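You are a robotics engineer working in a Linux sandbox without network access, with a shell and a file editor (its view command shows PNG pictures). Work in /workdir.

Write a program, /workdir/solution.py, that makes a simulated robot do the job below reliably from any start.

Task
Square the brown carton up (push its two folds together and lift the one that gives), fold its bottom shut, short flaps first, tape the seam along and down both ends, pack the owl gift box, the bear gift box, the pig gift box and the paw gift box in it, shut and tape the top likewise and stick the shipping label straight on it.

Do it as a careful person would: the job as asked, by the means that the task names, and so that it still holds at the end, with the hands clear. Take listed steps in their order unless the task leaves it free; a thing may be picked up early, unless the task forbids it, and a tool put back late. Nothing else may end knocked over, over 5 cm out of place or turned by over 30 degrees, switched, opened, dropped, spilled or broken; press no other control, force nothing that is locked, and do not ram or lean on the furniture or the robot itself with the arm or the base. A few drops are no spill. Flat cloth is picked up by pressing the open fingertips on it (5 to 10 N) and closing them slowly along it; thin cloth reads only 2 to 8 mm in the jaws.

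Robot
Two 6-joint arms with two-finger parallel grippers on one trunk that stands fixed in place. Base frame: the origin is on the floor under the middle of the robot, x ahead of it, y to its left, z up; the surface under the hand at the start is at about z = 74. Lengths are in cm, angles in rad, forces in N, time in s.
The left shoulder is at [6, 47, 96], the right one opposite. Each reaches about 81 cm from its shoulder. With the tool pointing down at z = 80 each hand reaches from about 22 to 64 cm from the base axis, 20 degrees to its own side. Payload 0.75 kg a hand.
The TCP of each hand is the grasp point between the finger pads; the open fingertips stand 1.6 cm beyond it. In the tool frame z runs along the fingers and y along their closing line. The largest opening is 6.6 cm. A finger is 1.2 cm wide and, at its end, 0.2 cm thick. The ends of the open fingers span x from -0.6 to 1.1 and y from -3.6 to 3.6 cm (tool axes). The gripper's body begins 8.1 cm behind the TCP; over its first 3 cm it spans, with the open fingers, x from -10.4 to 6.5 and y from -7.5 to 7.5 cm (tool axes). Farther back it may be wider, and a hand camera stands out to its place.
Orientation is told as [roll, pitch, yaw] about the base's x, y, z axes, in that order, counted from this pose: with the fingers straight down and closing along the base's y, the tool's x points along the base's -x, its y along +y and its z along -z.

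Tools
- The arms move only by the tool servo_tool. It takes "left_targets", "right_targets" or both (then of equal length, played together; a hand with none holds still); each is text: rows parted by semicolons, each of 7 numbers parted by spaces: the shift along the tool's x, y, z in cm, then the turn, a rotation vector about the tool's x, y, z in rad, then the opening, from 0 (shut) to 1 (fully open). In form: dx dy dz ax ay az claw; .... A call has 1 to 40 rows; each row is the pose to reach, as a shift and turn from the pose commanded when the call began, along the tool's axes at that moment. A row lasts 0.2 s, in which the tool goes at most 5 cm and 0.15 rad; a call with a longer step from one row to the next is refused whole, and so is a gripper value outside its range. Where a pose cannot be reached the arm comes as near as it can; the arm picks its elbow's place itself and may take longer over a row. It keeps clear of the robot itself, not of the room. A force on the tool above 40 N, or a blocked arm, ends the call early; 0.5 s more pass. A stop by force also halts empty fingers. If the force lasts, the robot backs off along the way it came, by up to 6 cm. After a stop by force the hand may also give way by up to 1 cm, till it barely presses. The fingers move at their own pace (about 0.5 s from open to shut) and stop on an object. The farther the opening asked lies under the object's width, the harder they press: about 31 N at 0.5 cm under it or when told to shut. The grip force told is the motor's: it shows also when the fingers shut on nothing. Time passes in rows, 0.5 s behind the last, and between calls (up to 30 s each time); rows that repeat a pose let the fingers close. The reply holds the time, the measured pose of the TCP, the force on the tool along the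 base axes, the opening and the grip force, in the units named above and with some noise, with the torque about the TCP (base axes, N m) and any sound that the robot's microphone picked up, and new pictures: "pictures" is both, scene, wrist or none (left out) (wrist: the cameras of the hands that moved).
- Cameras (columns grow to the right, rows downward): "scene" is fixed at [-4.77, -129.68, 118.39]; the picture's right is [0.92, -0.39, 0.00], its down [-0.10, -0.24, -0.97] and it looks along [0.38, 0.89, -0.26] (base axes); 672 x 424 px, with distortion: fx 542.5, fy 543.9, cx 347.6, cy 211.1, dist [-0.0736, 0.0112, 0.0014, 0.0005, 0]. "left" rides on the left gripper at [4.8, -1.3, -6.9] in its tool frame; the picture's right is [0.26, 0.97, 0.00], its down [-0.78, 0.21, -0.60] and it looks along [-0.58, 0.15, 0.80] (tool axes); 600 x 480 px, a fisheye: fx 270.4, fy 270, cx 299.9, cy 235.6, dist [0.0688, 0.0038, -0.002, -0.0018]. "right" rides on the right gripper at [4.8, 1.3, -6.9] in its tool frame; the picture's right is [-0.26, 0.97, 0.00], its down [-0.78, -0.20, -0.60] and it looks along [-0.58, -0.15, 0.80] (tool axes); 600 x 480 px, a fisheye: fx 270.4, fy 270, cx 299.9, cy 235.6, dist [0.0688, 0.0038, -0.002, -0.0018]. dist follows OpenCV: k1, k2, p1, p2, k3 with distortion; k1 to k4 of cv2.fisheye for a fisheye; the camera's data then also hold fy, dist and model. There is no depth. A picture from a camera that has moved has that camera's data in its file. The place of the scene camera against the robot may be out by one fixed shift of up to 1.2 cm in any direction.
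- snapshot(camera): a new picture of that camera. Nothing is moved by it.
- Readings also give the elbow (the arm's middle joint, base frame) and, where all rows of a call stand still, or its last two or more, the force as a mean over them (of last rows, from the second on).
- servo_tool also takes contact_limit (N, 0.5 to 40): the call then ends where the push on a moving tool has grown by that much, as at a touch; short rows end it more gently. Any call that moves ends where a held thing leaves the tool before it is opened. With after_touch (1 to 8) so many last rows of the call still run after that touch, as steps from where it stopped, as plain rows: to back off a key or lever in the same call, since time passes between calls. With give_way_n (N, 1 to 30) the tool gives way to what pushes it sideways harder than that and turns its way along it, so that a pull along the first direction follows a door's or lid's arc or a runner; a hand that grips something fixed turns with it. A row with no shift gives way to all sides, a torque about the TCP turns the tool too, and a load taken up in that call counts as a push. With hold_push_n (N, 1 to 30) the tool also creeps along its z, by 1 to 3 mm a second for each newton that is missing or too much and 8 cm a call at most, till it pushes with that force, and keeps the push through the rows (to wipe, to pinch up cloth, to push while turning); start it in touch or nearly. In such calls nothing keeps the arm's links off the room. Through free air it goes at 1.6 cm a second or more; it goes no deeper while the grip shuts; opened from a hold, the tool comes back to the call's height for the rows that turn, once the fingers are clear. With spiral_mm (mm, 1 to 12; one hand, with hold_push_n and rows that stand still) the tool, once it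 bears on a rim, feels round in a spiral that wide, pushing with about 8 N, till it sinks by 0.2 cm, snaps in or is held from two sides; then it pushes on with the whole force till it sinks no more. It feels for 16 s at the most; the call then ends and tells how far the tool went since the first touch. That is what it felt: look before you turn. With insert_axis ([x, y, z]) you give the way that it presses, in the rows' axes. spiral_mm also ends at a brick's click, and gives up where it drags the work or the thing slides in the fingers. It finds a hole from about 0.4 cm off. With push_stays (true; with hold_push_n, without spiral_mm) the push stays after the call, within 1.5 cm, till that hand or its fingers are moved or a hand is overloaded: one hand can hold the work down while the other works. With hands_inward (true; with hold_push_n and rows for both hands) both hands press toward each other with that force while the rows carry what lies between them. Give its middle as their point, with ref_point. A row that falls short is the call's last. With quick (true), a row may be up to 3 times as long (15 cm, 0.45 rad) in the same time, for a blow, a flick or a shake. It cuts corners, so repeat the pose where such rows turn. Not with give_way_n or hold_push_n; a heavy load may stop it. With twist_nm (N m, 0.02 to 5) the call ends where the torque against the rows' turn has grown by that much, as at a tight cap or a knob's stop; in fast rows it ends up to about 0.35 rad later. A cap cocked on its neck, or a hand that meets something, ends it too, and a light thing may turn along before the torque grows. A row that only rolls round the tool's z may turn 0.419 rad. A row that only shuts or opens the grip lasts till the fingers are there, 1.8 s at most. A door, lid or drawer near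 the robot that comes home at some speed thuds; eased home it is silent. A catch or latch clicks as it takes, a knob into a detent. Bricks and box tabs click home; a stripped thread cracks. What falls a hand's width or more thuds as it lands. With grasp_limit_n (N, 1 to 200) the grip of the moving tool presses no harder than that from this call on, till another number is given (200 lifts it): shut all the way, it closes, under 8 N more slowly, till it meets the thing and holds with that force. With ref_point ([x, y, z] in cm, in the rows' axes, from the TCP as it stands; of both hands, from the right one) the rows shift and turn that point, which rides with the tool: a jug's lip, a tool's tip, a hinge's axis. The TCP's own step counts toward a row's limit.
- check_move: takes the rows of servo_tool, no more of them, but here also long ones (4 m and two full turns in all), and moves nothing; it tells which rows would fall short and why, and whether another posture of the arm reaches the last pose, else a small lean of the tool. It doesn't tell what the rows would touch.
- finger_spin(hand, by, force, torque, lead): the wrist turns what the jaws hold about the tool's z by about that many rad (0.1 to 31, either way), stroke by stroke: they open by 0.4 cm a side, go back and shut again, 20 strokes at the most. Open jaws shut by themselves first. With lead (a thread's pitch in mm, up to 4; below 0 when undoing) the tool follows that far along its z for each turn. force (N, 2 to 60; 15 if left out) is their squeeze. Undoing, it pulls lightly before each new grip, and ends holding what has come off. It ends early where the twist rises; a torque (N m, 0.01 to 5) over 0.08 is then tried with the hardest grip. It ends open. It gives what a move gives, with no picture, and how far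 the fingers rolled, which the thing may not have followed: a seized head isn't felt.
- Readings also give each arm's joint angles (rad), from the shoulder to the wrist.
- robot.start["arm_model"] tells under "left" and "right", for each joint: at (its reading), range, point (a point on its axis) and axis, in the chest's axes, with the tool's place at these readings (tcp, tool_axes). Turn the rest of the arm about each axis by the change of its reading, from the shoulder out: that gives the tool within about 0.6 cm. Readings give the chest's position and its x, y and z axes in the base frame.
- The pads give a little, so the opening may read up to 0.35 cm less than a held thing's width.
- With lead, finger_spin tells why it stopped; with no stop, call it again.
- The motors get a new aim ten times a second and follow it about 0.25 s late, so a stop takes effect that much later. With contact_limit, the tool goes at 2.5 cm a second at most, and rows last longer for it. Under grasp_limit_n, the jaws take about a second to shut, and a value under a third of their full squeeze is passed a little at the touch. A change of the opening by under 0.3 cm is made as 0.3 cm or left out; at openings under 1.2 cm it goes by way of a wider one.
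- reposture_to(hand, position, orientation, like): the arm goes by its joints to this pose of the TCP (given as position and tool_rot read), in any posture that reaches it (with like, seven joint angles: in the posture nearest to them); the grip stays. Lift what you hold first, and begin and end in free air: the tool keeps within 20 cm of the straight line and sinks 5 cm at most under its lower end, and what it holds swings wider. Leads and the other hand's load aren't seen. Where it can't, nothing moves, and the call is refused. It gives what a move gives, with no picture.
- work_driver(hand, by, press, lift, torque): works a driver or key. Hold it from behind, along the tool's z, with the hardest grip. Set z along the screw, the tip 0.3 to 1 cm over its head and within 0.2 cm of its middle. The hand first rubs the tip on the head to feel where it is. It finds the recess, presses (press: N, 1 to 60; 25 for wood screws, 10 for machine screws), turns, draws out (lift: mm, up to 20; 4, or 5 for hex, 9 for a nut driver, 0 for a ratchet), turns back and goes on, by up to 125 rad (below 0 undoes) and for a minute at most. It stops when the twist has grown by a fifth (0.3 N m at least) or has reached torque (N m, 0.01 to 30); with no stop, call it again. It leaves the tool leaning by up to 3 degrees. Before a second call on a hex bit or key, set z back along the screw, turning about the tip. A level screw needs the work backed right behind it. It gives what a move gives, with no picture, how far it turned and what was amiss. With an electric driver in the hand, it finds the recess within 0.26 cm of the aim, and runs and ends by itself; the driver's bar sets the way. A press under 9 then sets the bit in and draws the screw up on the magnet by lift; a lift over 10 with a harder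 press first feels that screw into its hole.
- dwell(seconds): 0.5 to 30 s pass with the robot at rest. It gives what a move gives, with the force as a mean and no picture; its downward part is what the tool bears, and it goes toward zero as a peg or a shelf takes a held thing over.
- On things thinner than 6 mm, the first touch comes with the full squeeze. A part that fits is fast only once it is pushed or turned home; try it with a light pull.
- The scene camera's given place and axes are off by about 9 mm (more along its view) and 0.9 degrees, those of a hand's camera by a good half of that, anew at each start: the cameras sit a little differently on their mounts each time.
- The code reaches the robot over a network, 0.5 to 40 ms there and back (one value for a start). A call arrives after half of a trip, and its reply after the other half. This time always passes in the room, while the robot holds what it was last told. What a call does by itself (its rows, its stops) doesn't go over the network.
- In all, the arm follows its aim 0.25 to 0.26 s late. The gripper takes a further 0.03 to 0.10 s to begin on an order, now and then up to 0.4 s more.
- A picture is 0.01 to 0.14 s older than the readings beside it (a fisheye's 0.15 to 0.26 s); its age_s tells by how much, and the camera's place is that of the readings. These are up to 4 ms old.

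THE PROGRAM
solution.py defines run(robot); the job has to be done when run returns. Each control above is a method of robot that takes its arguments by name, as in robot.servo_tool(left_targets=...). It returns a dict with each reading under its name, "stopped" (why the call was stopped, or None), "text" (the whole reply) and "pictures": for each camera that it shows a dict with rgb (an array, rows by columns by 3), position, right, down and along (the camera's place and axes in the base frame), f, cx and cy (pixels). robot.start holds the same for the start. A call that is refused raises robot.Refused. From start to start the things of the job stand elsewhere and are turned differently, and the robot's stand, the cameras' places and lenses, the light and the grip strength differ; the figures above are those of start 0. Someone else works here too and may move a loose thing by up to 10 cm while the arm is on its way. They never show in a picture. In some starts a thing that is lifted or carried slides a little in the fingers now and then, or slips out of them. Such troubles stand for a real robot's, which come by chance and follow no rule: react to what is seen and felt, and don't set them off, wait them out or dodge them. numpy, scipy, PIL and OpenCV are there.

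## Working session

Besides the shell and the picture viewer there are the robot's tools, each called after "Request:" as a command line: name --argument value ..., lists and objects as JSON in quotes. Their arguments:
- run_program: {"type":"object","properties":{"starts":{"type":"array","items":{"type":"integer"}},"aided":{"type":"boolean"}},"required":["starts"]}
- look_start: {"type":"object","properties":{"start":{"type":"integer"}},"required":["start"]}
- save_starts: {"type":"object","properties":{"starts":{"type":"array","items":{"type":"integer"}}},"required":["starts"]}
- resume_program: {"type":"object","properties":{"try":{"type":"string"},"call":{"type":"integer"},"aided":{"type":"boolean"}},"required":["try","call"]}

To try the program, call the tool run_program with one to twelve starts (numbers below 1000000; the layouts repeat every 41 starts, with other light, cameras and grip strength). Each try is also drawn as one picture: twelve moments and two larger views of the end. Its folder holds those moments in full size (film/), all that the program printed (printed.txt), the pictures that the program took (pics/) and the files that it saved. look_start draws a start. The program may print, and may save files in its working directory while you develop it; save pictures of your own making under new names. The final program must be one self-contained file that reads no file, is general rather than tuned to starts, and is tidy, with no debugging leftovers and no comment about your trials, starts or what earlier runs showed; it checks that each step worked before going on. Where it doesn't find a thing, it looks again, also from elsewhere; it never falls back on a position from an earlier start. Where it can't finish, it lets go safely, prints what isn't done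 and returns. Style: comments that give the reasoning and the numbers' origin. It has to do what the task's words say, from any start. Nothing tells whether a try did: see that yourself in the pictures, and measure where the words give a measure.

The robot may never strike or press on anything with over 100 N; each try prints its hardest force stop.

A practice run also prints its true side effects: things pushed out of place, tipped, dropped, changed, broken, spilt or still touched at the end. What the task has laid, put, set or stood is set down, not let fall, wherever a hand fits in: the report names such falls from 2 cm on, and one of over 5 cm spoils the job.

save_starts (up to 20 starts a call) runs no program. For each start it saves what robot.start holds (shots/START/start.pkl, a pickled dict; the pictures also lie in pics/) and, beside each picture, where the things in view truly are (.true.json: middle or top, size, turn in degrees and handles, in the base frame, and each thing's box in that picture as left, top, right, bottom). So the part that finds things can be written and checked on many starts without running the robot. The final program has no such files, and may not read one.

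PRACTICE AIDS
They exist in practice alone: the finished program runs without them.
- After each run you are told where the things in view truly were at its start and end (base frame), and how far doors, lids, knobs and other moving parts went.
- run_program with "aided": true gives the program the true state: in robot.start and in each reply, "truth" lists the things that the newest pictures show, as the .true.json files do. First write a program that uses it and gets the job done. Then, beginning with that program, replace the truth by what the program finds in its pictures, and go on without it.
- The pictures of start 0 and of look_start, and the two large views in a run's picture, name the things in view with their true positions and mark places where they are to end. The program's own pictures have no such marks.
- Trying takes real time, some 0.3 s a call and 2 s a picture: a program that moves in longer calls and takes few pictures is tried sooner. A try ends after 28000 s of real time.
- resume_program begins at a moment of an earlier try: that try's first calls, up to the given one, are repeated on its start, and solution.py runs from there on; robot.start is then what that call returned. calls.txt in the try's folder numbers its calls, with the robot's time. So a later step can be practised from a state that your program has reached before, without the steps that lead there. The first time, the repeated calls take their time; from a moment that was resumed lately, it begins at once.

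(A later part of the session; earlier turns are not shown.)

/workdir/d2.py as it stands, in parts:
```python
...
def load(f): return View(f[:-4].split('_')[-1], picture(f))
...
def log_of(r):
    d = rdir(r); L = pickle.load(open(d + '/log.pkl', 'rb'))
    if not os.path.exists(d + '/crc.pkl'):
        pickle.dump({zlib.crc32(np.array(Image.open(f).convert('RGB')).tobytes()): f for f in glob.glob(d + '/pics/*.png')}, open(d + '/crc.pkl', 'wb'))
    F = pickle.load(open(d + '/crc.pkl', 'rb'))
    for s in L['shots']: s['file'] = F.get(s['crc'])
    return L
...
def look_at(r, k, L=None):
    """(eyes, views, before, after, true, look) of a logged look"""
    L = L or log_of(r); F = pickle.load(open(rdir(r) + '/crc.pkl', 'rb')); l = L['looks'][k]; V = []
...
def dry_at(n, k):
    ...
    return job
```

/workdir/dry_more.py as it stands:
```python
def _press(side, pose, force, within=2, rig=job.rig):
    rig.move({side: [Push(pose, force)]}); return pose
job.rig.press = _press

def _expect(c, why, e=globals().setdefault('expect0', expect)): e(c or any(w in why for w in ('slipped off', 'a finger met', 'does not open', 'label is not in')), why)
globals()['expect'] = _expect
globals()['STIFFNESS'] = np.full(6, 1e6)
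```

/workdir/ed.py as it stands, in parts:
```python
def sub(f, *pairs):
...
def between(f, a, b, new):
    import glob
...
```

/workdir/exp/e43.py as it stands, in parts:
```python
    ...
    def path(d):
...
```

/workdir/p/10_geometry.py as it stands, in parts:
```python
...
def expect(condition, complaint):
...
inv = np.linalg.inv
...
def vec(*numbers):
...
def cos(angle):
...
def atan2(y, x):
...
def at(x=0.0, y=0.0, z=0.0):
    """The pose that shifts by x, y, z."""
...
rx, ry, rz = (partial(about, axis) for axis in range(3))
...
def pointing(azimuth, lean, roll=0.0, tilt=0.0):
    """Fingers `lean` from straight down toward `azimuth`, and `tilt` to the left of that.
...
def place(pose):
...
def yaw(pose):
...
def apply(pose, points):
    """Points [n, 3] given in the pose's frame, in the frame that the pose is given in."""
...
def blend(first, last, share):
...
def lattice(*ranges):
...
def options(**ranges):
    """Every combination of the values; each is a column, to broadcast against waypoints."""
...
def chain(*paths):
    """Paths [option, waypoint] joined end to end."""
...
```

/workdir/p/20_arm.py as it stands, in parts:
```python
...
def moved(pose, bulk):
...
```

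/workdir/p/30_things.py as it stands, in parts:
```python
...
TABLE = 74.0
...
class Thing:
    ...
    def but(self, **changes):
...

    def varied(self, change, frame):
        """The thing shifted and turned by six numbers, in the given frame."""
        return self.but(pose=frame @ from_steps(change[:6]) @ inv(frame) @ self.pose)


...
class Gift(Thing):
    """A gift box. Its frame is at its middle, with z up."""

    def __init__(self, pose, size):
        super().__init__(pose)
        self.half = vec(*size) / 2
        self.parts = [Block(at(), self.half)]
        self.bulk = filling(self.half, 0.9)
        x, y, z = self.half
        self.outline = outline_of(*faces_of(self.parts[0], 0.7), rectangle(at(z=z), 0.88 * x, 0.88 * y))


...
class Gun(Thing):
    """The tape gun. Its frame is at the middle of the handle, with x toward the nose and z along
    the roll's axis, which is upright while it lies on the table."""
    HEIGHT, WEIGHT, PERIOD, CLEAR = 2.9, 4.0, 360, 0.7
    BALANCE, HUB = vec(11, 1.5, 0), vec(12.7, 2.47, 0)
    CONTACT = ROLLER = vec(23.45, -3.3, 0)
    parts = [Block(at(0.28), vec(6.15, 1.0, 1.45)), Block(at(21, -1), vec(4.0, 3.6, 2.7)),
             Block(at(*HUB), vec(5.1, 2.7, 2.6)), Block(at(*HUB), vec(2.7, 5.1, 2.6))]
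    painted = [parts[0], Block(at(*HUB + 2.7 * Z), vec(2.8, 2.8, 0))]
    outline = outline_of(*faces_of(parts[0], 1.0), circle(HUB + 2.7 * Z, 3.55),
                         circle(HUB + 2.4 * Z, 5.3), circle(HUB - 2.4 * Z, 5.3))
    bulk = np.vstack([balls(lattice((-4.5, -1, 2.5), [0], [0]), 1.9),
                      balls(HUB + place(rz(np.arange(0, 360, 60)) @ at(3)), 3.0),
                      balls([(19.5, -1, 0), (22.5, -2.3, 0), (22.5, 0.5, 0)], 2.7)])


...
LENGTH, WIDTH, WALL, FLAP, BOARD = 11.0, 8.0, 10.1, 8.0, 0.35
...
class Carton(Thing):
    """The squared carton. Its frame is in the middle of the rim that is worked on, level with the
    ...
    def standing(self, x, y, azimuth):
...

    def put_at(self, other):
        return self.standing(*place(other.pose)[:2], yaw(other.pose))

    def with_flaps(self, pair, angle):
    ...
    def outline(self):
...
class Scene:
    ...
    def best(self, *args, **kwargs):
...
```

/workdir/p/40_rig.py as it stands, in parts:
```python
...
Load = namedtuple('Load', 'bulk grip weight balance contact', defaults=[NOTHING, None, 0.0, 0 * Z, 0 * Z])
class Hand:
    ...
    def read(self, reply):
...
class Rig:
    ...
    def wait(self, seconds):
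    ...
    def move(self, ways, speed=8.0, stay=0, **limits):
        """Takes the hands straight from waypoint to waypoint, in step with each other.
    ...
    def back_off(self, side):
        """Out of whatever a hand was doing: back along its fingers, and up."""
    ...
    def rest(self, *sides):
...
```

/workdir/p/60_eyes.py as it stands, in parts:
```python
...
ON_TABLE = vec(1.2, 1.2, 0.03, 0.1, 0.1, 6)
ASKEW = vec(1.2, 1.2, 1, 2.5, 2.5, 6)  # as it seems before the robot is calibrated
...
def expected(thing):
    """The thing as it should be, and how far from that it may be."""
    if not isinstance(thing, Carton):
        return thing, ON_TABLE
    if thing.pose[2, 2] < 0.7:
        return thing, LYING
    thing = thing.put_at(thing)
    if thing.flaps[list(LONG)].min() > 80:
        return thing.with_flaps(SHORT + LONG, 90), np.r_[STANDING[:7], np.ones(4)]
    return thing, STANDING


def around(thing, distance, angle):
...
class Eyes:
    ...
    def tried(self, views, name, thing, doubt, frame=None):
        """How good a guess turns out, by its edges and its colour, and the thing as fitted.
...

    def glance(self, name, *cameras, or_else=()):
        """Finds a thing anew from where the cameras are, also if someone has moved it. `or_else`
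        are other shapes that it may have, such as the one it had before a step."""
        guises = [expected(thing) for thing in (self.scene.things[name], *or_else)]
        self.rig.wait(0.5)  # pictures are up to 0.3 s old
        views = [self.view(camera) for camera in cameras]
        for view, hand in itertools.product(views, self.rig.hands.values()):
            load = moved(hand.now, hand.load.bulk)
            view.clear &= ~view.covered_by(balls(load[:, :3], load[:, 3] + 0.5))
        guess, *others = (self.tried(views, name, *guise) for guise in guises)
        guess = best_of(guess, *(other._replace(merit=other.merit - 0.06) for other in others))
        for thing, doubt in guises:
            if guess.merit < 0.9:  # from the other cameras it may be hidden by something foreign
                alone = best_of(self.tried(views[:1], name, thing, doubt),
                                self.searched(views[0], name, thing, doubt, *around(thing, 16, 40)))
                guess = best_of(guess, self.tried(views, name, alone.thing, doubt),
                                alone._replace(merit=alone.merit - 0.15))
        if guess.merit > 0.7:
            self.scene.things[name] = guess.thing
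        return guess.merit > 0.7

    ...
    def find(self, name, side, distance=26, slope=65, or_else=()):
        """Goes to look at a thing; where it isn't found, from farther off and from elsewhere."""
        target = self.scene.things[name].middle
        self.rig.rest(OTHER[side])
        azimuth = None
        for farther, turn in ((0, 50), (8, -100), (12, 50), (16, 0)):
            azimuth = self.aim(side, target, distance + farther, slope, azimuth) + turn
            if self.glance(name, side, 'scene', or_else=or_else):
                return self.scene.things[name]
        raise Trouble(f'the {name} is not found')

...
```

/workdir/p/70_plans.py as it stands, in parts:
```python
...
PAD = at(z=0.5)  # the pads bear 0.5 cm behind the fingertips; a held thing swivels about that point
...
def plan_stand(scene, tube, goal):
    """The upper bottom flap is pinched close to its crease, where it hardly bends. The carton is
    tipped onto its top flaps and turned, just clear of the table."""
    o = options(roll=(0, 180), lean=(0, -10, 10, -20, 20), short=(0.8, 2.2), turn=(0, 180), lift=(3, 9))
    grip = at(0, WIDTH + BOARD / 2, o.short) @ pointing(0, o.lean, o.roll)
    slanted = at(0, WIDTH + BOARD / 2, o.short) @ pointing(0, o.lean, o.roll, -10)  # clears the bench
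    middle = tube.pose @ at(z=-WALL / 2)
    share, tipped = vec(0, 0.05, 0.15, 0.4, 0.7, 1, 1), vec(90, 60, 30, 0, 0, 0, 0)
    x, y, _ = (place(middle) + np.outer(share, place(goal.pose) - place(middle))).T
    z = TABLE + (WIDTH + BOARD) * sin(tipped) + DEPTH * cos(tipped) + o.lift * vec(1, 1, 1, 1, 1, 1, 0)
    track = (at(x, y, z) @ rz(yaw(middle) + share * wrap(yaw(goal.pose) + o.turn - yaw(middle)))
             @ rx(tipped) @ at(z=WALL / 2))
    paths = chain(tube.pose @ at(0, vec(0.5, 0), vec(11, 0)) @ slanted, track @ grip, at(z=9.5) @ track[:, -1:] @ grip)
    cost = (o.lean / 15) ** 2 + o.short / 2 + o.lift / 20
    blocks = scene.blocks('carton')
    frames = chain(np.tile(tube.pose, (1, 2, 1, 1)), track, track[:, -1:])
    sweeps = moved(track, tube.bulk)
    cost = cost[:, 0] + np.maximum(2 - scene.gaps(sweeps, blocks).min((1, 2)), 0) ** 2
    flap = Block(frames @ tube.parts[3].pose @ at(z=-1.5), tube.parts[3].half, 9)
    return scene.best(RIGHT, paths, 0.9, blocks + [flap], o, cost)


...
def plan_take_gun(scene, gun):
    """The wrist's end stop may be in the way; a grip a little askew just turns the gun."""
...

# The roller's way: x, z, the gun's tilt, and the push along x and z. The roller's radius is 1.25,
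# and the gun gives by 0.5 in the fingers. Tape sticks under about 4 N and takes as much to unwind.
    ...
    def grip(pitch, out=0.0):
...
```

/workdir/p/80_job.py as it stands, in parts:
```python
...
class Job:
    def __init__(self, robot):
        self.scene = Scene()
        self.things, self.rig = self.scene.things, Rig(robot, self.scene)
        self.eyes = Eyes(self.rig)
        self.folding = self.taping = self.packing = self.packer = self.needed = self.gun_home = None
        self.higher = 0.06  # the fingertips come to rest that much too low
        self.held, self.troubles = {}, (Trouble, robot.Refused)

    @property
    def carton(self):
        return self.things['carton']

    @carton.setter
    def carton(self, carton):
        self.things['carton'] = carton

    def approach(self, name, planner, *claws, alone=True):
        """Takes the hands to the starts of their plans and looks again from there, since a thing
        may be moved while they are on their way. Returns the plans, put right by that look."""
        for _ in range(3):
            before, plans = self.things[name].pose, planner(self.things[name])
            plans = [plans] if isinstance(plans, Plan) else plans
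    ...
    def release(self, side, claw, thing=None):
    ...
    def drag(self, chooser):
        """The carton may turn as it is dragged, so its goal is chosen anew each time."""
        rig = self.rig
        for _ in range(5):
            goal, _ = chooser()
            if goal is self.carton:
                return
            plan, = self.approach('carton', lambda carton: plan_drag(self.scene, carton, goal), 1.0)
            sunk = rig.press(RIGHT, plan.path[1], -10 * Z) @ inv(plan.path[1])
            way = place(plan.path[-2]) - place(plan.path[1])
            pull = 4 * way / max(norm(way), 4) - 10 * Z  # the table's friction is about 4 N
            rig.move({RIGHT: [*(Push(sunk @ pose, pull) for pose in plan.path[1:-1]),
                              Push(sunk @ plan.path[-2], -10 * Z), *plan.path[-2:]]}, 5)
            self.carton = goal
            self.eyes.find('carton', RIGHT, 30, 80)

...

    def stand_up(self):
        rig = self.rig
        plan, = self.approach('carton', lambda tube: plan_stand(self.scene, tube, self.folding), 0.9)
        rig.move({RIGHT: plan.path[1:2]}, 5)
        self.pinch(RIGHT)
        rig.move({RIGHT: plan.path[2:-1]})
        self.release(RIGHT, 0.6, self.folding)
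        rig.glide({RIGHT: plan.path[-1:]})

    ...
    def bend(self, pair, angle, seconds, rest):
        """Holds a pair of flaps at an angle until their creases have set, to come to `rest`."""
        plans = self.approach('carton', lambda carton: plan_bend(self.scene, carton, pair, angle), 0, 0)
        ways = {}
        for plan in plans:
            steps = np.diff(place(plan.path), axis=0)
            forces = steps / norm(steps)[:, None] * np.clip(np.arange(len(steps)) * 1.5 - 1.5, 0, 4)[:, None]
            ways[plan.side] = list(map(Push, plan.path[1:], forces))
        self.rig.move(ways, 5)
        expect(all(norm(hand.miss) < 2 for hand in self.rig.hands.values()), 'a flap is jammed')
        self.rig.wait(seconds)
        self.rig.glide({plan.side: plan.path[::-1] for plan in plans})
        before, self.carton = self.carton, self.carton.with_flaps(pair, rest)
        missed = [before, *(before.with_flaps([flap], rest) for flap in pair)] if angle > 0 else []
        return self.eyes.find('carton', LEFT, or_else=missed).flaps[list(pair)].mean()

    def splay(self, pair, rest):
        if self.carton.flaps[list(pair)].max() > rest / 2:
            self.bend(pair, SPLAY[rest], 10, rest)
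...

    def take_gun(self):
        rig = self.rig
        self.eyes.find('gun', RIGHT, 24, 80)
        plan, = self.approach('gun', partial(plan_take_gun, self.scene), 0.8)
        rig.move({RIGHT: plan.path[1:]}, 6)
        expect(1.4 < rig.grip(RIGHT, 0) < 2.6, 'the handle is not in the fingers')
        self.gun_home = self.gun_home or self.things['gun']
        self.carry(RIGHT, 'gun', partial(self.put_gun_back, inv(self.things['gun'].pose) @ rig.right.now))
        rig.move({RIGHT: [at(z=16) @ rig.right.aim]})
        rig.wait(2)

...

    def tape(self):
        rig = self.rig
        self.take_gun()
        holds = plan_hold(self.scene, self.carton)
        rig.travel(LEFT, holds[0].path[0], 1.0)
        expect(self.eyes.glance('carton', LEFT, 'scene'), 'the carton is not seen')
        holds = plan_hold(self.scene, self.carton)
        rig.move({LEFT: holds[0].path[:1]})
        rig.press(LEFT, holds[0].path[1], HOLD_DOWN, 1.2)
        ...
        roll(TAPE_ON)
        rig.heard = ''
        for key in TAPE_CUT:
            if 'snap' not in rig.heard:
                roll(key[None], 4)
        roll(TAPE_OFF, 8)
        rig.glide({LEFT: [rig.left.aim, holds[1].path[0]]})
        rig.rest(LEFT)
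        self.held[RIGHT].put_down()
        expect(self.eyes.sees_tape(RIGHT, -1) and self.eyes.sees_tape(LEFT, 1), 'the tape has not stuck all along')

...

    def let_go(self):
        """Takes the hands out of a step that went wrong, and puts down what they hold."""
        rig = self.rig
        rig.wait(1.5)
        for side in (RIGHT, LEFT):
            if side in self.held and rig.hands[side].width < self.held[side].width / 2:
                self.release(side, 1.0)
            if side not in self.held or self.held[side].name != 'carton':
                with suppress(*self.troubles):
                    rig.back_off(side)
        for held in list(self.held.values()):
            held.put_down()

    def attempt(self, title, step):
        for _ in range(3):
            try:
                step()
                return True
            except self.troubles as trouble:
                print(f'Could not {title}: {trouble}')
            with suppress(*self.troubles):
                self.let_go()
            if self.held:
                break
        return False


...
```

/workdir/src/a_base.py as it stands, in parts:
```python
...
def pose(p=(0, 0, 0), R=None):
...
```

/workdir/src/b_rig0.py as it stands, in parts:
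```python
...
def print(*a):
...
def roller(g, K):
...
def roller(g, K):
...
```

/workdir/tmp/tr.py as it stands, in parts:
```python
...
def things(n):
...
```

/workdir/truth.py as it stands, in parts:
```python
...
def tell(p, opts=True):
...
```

```bash
cd /workdir && export OMP_NUM_THREADS=1 OPENBLAS_NUM_THREADS=1; cat > tmp/e.py <<'E'
from ed import *
sub('30', '''    def varied(self, change, frame):
        """The thing shifted''', '''    def fallen(self):
        """The thing on the table under where it is, in each of the ways in which it can rest."""
        ground = at(*place(self.pose)[:2], TABLE) @ rz(yaw(self.pose))
        return [self.but(pose=ground @ rest) for rest in self.rests]

    def varied(self, change, frame):
        """The thing shifted''', '''    """A gift box. Its frame is at its middle, with z up."""
''', '''    """A gift box. Its frame is at its middle, with z up."""
    rests = property(lambda self: at(z=self.half[2] + vec(0, 4)))  # it may lie on a packed one
''', '''    CONTACT = ROLLER = vec(23.45, -3.3, 0)
''', '''    CONTACT = ROLLER = vec(23.45, -3.3, 0)
    # On either side, or standing on its handle's end and either its roll or its roller.
    rests = at(z=vec(HEIGHT, HEIGHT, 3.05, 1.7)) @ ry(vec(0, 0, -21, -7)) @ rx(vec(0, 180, -90, 90))
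''', '''    def put_at(self, other):''', '''    def fallen(self):
        """Standing, or lying on a long wall; with one end shut, also upside down."""
        shut = self.floored or self.flaps.min() > 80
        carton = Carton(None, floored=shut).standing(*self.middle[:2], yaw(self.pose))
        middle = carton.pose @ at(z=WIDTH + BOARD - carton.height)
        facing = 180 * (self.pose[:3, 2] @ middle[:3, 1] > 0)
        lying = [carton.but(pose=middle @ rz(turn) @ rx(90) @ at(z=WALL / 2)) for turn in (facing, facing + 180)]
        return [carton, *lying, Carton(None, [90] * 4).put_at(carton)][:4 if shut else 2]

    def put_at(self, other):''', '''    @property
    def middle(self):''', '''    @property
    def upright(self):
        return self.pose[2, 2] > 0.7

    @property
    def middle(self):''')
sub('60', '''        return thing, ON_TABLE
    if thing.pose[2, 2] < 0.7:''', '''        return thing, ON_TABLE if thing.upright else ASKEW
    if not thing.upright:''', "*around(thing, 16, 40)))", "*around(thing, 22, thing.PERIOD / 2)))")
sub('70', '''# The roller's way:''', '''def plan_right_gun(scene, gun, home):
    """A fallen gun is led over the table by its handle, as far toward its place as the arm can.
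    One that stands is rolled until it tips onto its proper side; one on the wrong side, until it
    stands."""
    o = options(share=(1, 0.75, 0.5, 0.25, 0), lean=(0, -20, 20, 40), roll=(0, 180))
    rolled = 90 * round(atan2(gun.pose[2, 1], gun.pose[2, 2]) / 90)
    share, level = np.linspace(0, 1, 6), at(*place(gun.pose @ at(*Gun.HUB))) @ rz(yaw(gun.pose))
    track = (blend(level, home.pose @ at(*Gun.HUB), o.share * share)
             @ rx({0: 0, 90: -55, -90: 55}.get(rolled, 85) * share) @ inv(level) @ gun.pose)
    rims = np.vstack([Gun.outline[:, 0], Gun.ROLLER + lattice([0], [-1.25], (-2.4, 2.4))])
    lowest = apply(track, rims)[..., 2].min(-1)
    track = at(z=lowest[:, :1] - lowest) @ track
    paths = track @ at(4.85) @ rx(-rolled) @ pointing(0, o.lean, o.roll) @ PAD
    paths = chain(paths[:, :1] @ at(z=-11), paths, at(z=3) @ paths[:, -1:] @ at(z=-8))
    blocks = scene.blocks('gun')
    gaps = np.delete(scene.gaps(moved(track, Gun.bulk), blocks), 1, -1).min(-1)
    cost = 6 * (1 - o.share) + np.abs(o.lean) / 30 + 30 * np.maximum(np.minimum(gaps[:, :1], 1) - gaps, 0)
    return scene.best(RIGHT, paths, 0.9, blocks, o, cost.max(1), enough=1.5)


# The roller's way:''', "DEPTH * cos(tipped) + o.lift", "(goal.height - WALL / 2) * cos(tipped) + o.lift")
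sub('80', '''    def take_gun(self):
        rig = self.rig
        self.eyes.find('gun', RIGHT, 24, 80)
''', '''    def right_gun(self):
        """A gun that has slipped out may lie anyhow."""
        rig = self.rig
        for _ in range(5):
            gun = self.eyes.find('gun', RIGHT, 28, 80, self.things['gun'].fallen())
            if gun.upright and plan_take_gun(self.scene, gun).room > 0:
                return
            plan, = self.approach('gun', lambda gun: plan_right_gun(self.scene, gun, self.gun_home), 0.9)
            rig.move({RIGHT: plan.path[1:2]}, 6)
            if rig.grip(RIGHT, 0) > 1.4:
                rig.move({RIGHT: plan.path[2:-1]}, 6)
            rig.grip(RIGHT, 1.0)
            self.things['gun'] = Gun(rig.right.now @ inv(plan.path[1]) @ gun.pose).fallen()[0]
            rig.back_off(RIGHT)

    def take_gun(self):
        rig = self.rig
        if self.gun_home:
            self.right_gun()
        expect(self.eyes.find('gun', RIGHT, 24, 80).upright, 'the gun does not lie on its proper side')
''', '''    def tape(self):''', '''    def return_gun(self):
        if self.gun_home and RIGHT not in self.held:
            self.take_gun()
        if self.gun_home:
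            self.held[RIGHT].put_down()

    def tape(self):''', "        self.held[RIGHT].put_down()\n        expect(self.eyes.sees_tape", "        self.attempt('put the gun back', self.return_gun)\n        expect(self.eyes.sees_tape",
'''    def stand_up(self):
        rig = self.rig
        plan, = self.approach('carton', lambda tube: plan_stand(self.scene, tube, self.folding), 0.9)''', '''    def stand_up(self):
        rig, goal = self.rig, self.carton.put_at(self.packing if self.carton.floored else self.folding)
        if self.carton.upright:
            return
        plan, = self.approach('carton', lambda tube: plan_stand(self.scene, tube, goal), 0.9)''', "self.release(RIGHT, 0.6, self.folding)", "self.release(RIGHT, 0.6, goal)",
'''        rig = self.rig
        left, right = self.approach('carton', lambda carton: [
''', '''        rig = self.rig
        if self.carton.floored:  # it slipped out on the way
            return self.stand_up()
        left, right = self.approach('carton', lambda carton: [
''', '''        self.rig.move(ways, 5)
''', '''        self.unsure = pair
        self.rig.move(ways, 5)
''', '''        return self.eyes.find('carton', LEFT, or_else=missed).flaps[list(pair)].mean()
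''', '''        self.eyes.find('carton', LEFT, or_else=missed)
        self.unsure = ()
        return self.carton.flaps[list(pair)].mean()
''', "self.held, self.troubles = {}, (Trouble, robot.Refused)", "self.unsure = ()  # flaps that may stand anyhow if the step breaks off\n        self.held, self.troubles = {}, (Trouble, robot.Refused)")
between('80', '    def let_go(self):', '    def attempt(', '''    def let_go(self):
        """Takes the hands out of a step that went wrong, puts down what they hold, and looks at
        what the step may have left in disorder."""
        rig, fallen = self.rig, {}
        rig.wait(1.5)
        for side in (RIGHT, LEFT):
            held, hand = self.held.get(side), rig.hands[side]
            if held and hand.width < held.width / 2:
                shapes = held.thing.but(pose=hand.now @ inv(hand.load.grip)).fallen()
                fallen[held.name] = side, 34, 75, shapes[1:]
                self.release(side, 1.0, shapes[0])
            if side not in self.held or held.name != 'carton':
                with suppress(*self.troubles):
                    rig.back_off(side)
        for held in list(self.held.values()):
            held.put_down()
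        for name, search in fallen.items():
            self.eyes.find(name, *search)
        for flap in self.unsure:
            self.eyes.find('carton', LEFT, or_else=[self.carton.with_flaps([flap], a) for a in range(-45, 91, 27)])
        self.unsure = ()

''')
sub('80', '''    def attempt(self, title, step):
        for _ in range(3):''', '''    def attempt(self, title, step):
        for _ in range(4):''')
E
cat ed.py; PYTHONPATH=. python3 tmp/e.py; grep -c "def attempt" p/80_job.py; cat > tmp/t.py <<'E'
exec(open('d2.py').read())
job=dry_at(0,7); home=job.things['gun']; rng=np.random.default_rng(0)
for k in range(12):
    g=Gun(at(rng.uniform(35,55),rng.uniform(-65,-40))@rz(rng.uniform(-180,180))).fallen()[k%4]
    print(k%4,place(g.pose).round(),round(yaw(g.pose)),tell(plan_right_gun(job.scene,g,home)), tell(plan_take_gun(job.scene,g),0) if k%4==0 else '')
for r in ((83,7),(83,26),(84,26)):
  L=log_of(r); ks=[k for k,l in enumerate(L['looks']) if l['name']=='gun' and l['t']>630][:4]
  for k in ks[1::2]:
    E,V,b,a,t,l=look_at(r,k,L); S=b.fallen(); E.scene.things['gun']=S[0]
    for h in E.rig.hands.values(): h.now=at(); h.load=Load()
    t0=time.time(); ok=E.glance('gun',RIGHT,'scene',or_else=S[1:]); g=E.scene.things['gun']; T=[s for s in L['shots'] if s['reply']['t']<=l['t']][-1]['T']['red tape gun']
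    print(r,k,ok,place(g.pose@at(9.33,1.73)),round(yaw(g.pose)),g.pose[2,:3],T['centre'],T['yaw'],T['tilt'],'%.0fs'%(time.time()-t0), [round(E.tried(V,'gun',*expected(x)).merit,2) for x in g.fallen()])
E
python3 tmp/t.py
```

```text
def sub(f, *pairs):
    import glob
    f = glob.glob(f'/workdir/p/{f}*.py')[0] if f[0].isdigit() else f
    s = open(f).read()
    for a, b in zip(pairs[::2], pairs[1::2]):
        if s.count(a) != 1: print('!! %d matches in %s: %s' % (s.count(a), f, a[:70]))
        else: s = s.replace(a, b)
    open(f, 'w').write(s)

def between(f, a, b, new):
    import glob
    f = glob.glob(f'/workdir/p/{f}*.py')[0]; s = open(f).read(); i = s.index(a); j = s.index(b, i + 1) if b else len(s)
    open(f, 'w').write(s[:i] + new + s[j:])
1
0 [ 48. -58.  77.] -165 right_gun/r 5.5 finger-table@1 shar=1 lean=0 roll=0 take_gun/r 2.4 dummy-table@2
1 [ 35. -45.  77.] 149 right_gun/r -0.7 arm-foreign@6 shar=1 lean=40 roll=180 
2 [ 47. -47.  77.] 16 right_gun/r 1.0 arm-foreign@7 shar=1 lean=0 roll=0 
3 [ 54. -45.  76.] -179 right_gun/r 0.4 finger-table@6 shar=0.75 lean=20 roll=180 
0 [ 52. -64.  77.] 83 right_gun/r 5.4 finger-table@5 shar=1 lean=0 roll=0 take_gun/r 2.4 dummy-table@2
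1 [ 39. -43.  77.] 15 right_gun/r 0.9 arm-foreign@7 shar=0.75 lean=40 roll=180 
2 [ 41. -54.  77.] -170 right_gun/r 1.0 arm-foreign@7 shar=1 lean=0 roll=180 
3 [ 37. -48.  76.] 53 right_gun/r 0.7 finger-table@6 shar=1 lean=0 roll=0 
0 [ 47. -55.  77.] 179 right_gun/r 5.5 finger-table@1 shar=1 lean=0 roll=180 take_gun/r 2.4 dummy-table@2
1 [ 55. -48.  77.] 54 right_gun/r 0.9 rail-table@6 shar=0.5 lean=40 roll=180 
2 [ 49. -55.  77.] -131 right_gun/r 1.0 q5@7 shar=1 lean=-20 roll=0 
3 [ 49. -52.  76.] -68 right_gun/r 0.7 finger-table@6 shar=1 lean=0 roll=0 
(83, 7) 33 False [ 63.77 -69.31  76.9 ] 25 [0. 0. 1.] [54.8, -89.2, 78.9] 75.0 90 1s [np.float64(0.12), np.float64(0.13), np.float64(0.13), np.float64(0.17)]
(83, 7) 35 False [ 63.77 -69.31  76.9 ] 25 [0. 0. 1.] [54.8, -89.2, 78.9] 75.0 90 1s [np.float64(0.1), np.float64(0.12), np.float64(0.16), np.float64(0.15)]
(83, 26) 35 True [ 59.72 -56.37  78.73] 97 [ 0.34 -0.94 -0.01] [60.6, -56.2, 78.9] 98.0 90 2s [np.float64(0.4), np.float64(0.48), np.float64(1.16), np.float64(0.95)]
(83, 26) 37 True [ 59.85 -56.22  78.64] 97 [ 0.34 -0.94 -0.01] [60.6, -56.2, 78.9] 98.0 90 2s [np.float64(0.37), np.float64(0.46), np.float64(1.03), np.float64(0.91)]
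(84, 26) 6 True [ 49.34 -50.31  76.9 ] 103 [ 0. -0.  1.] [50.2, -50.1, 76.9] 103.0 0 1s [np.float64(1.23), np.float64(0.75), np.float64(0.61), np.float64(0.65)]
(84, 26) 8 True [ 49.8  -50.04  76.9 ] 113 [-0. -0.  1.] [50.2, -50.1, 76.9] 103.0 0 1s [np.float64(0.97), np.float64(0.75), np.float64(0.48), np.float64(0.62)]
```

```bash
cd /workdir && export OMP_NUM_THREADS=1 OPENBLAS_NUM_THREADS=1; cat > tmp/e.py <<'E'
from ed import *
sub('60', "def glance(self, name, *cameras, or_else=()):", "def glance(self, name, *cameras, or_else=(), within=16):", "*around(thing, 22, thing", "*around(thing, within, thing",
 "'scene', or_else=or_else):", "'scene', or_else=or_else, within=18 + farther):")
E
PYTHONPATH=. python3 tmp/e.py; while pgrep -f dry.py >/dev/null; do sleep 5; done; cat tmp/dry.txt | sed 's/, jump[^,]*//g; s/ cpu[0-9]*//' | tr '\n' '|'
```

```text
Still running in the background as job /tmp/bash_jobs.1000/0c369a85ec79 (pid 14443).
```

```bash
cat /tmp/bash_jobs.1000/0c369a85ec79/stdout
```

```text
0l: |1l: |2lF: |3l: |4l: |5l: drag/r 0.0 other|6lF: |7l: |8l: |9l: take_gift/l 0.2 finger-11x8x0@2|10l: |11rF: jump right q4 22|12lF: |13l: take_gift/l 0.2 finger-11x8x0@2|14l: |15l: |16l: jump right q6 26|17lF: square/l 0.1 rail-11x12x7@1|18lF: take_gift/l 0.1 finger-11x12x7@2|19l: |20l: |21l: |22l: square/l 0.1 other|23l: |24l: |25l: |26rF: take_gift/r 0.2 finger-11x8x0@2, square/r 0.0 finger-12x2x3@1, take_gift/r 0.1 body-0x16x8@1|27lF: |28l: square/l 0.3 rail-26x0x16@2|29lF: |30l: |31l: jump right q6 26|32l: square/l 0.3 rail-26x0x16@2|33l: |34lF: |35l: jump right q6 24|36l: square/l -0.6 other|37rF: |38l: |39l: drag/r -0.3 other|
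```

```bash
cd /workdir && python3 mk.py quiet=1 && free -m | head -2
```

```text
               total        used        free      shared  buff/cache   available
Mem:            3984         325        3307          13         581        3658
```

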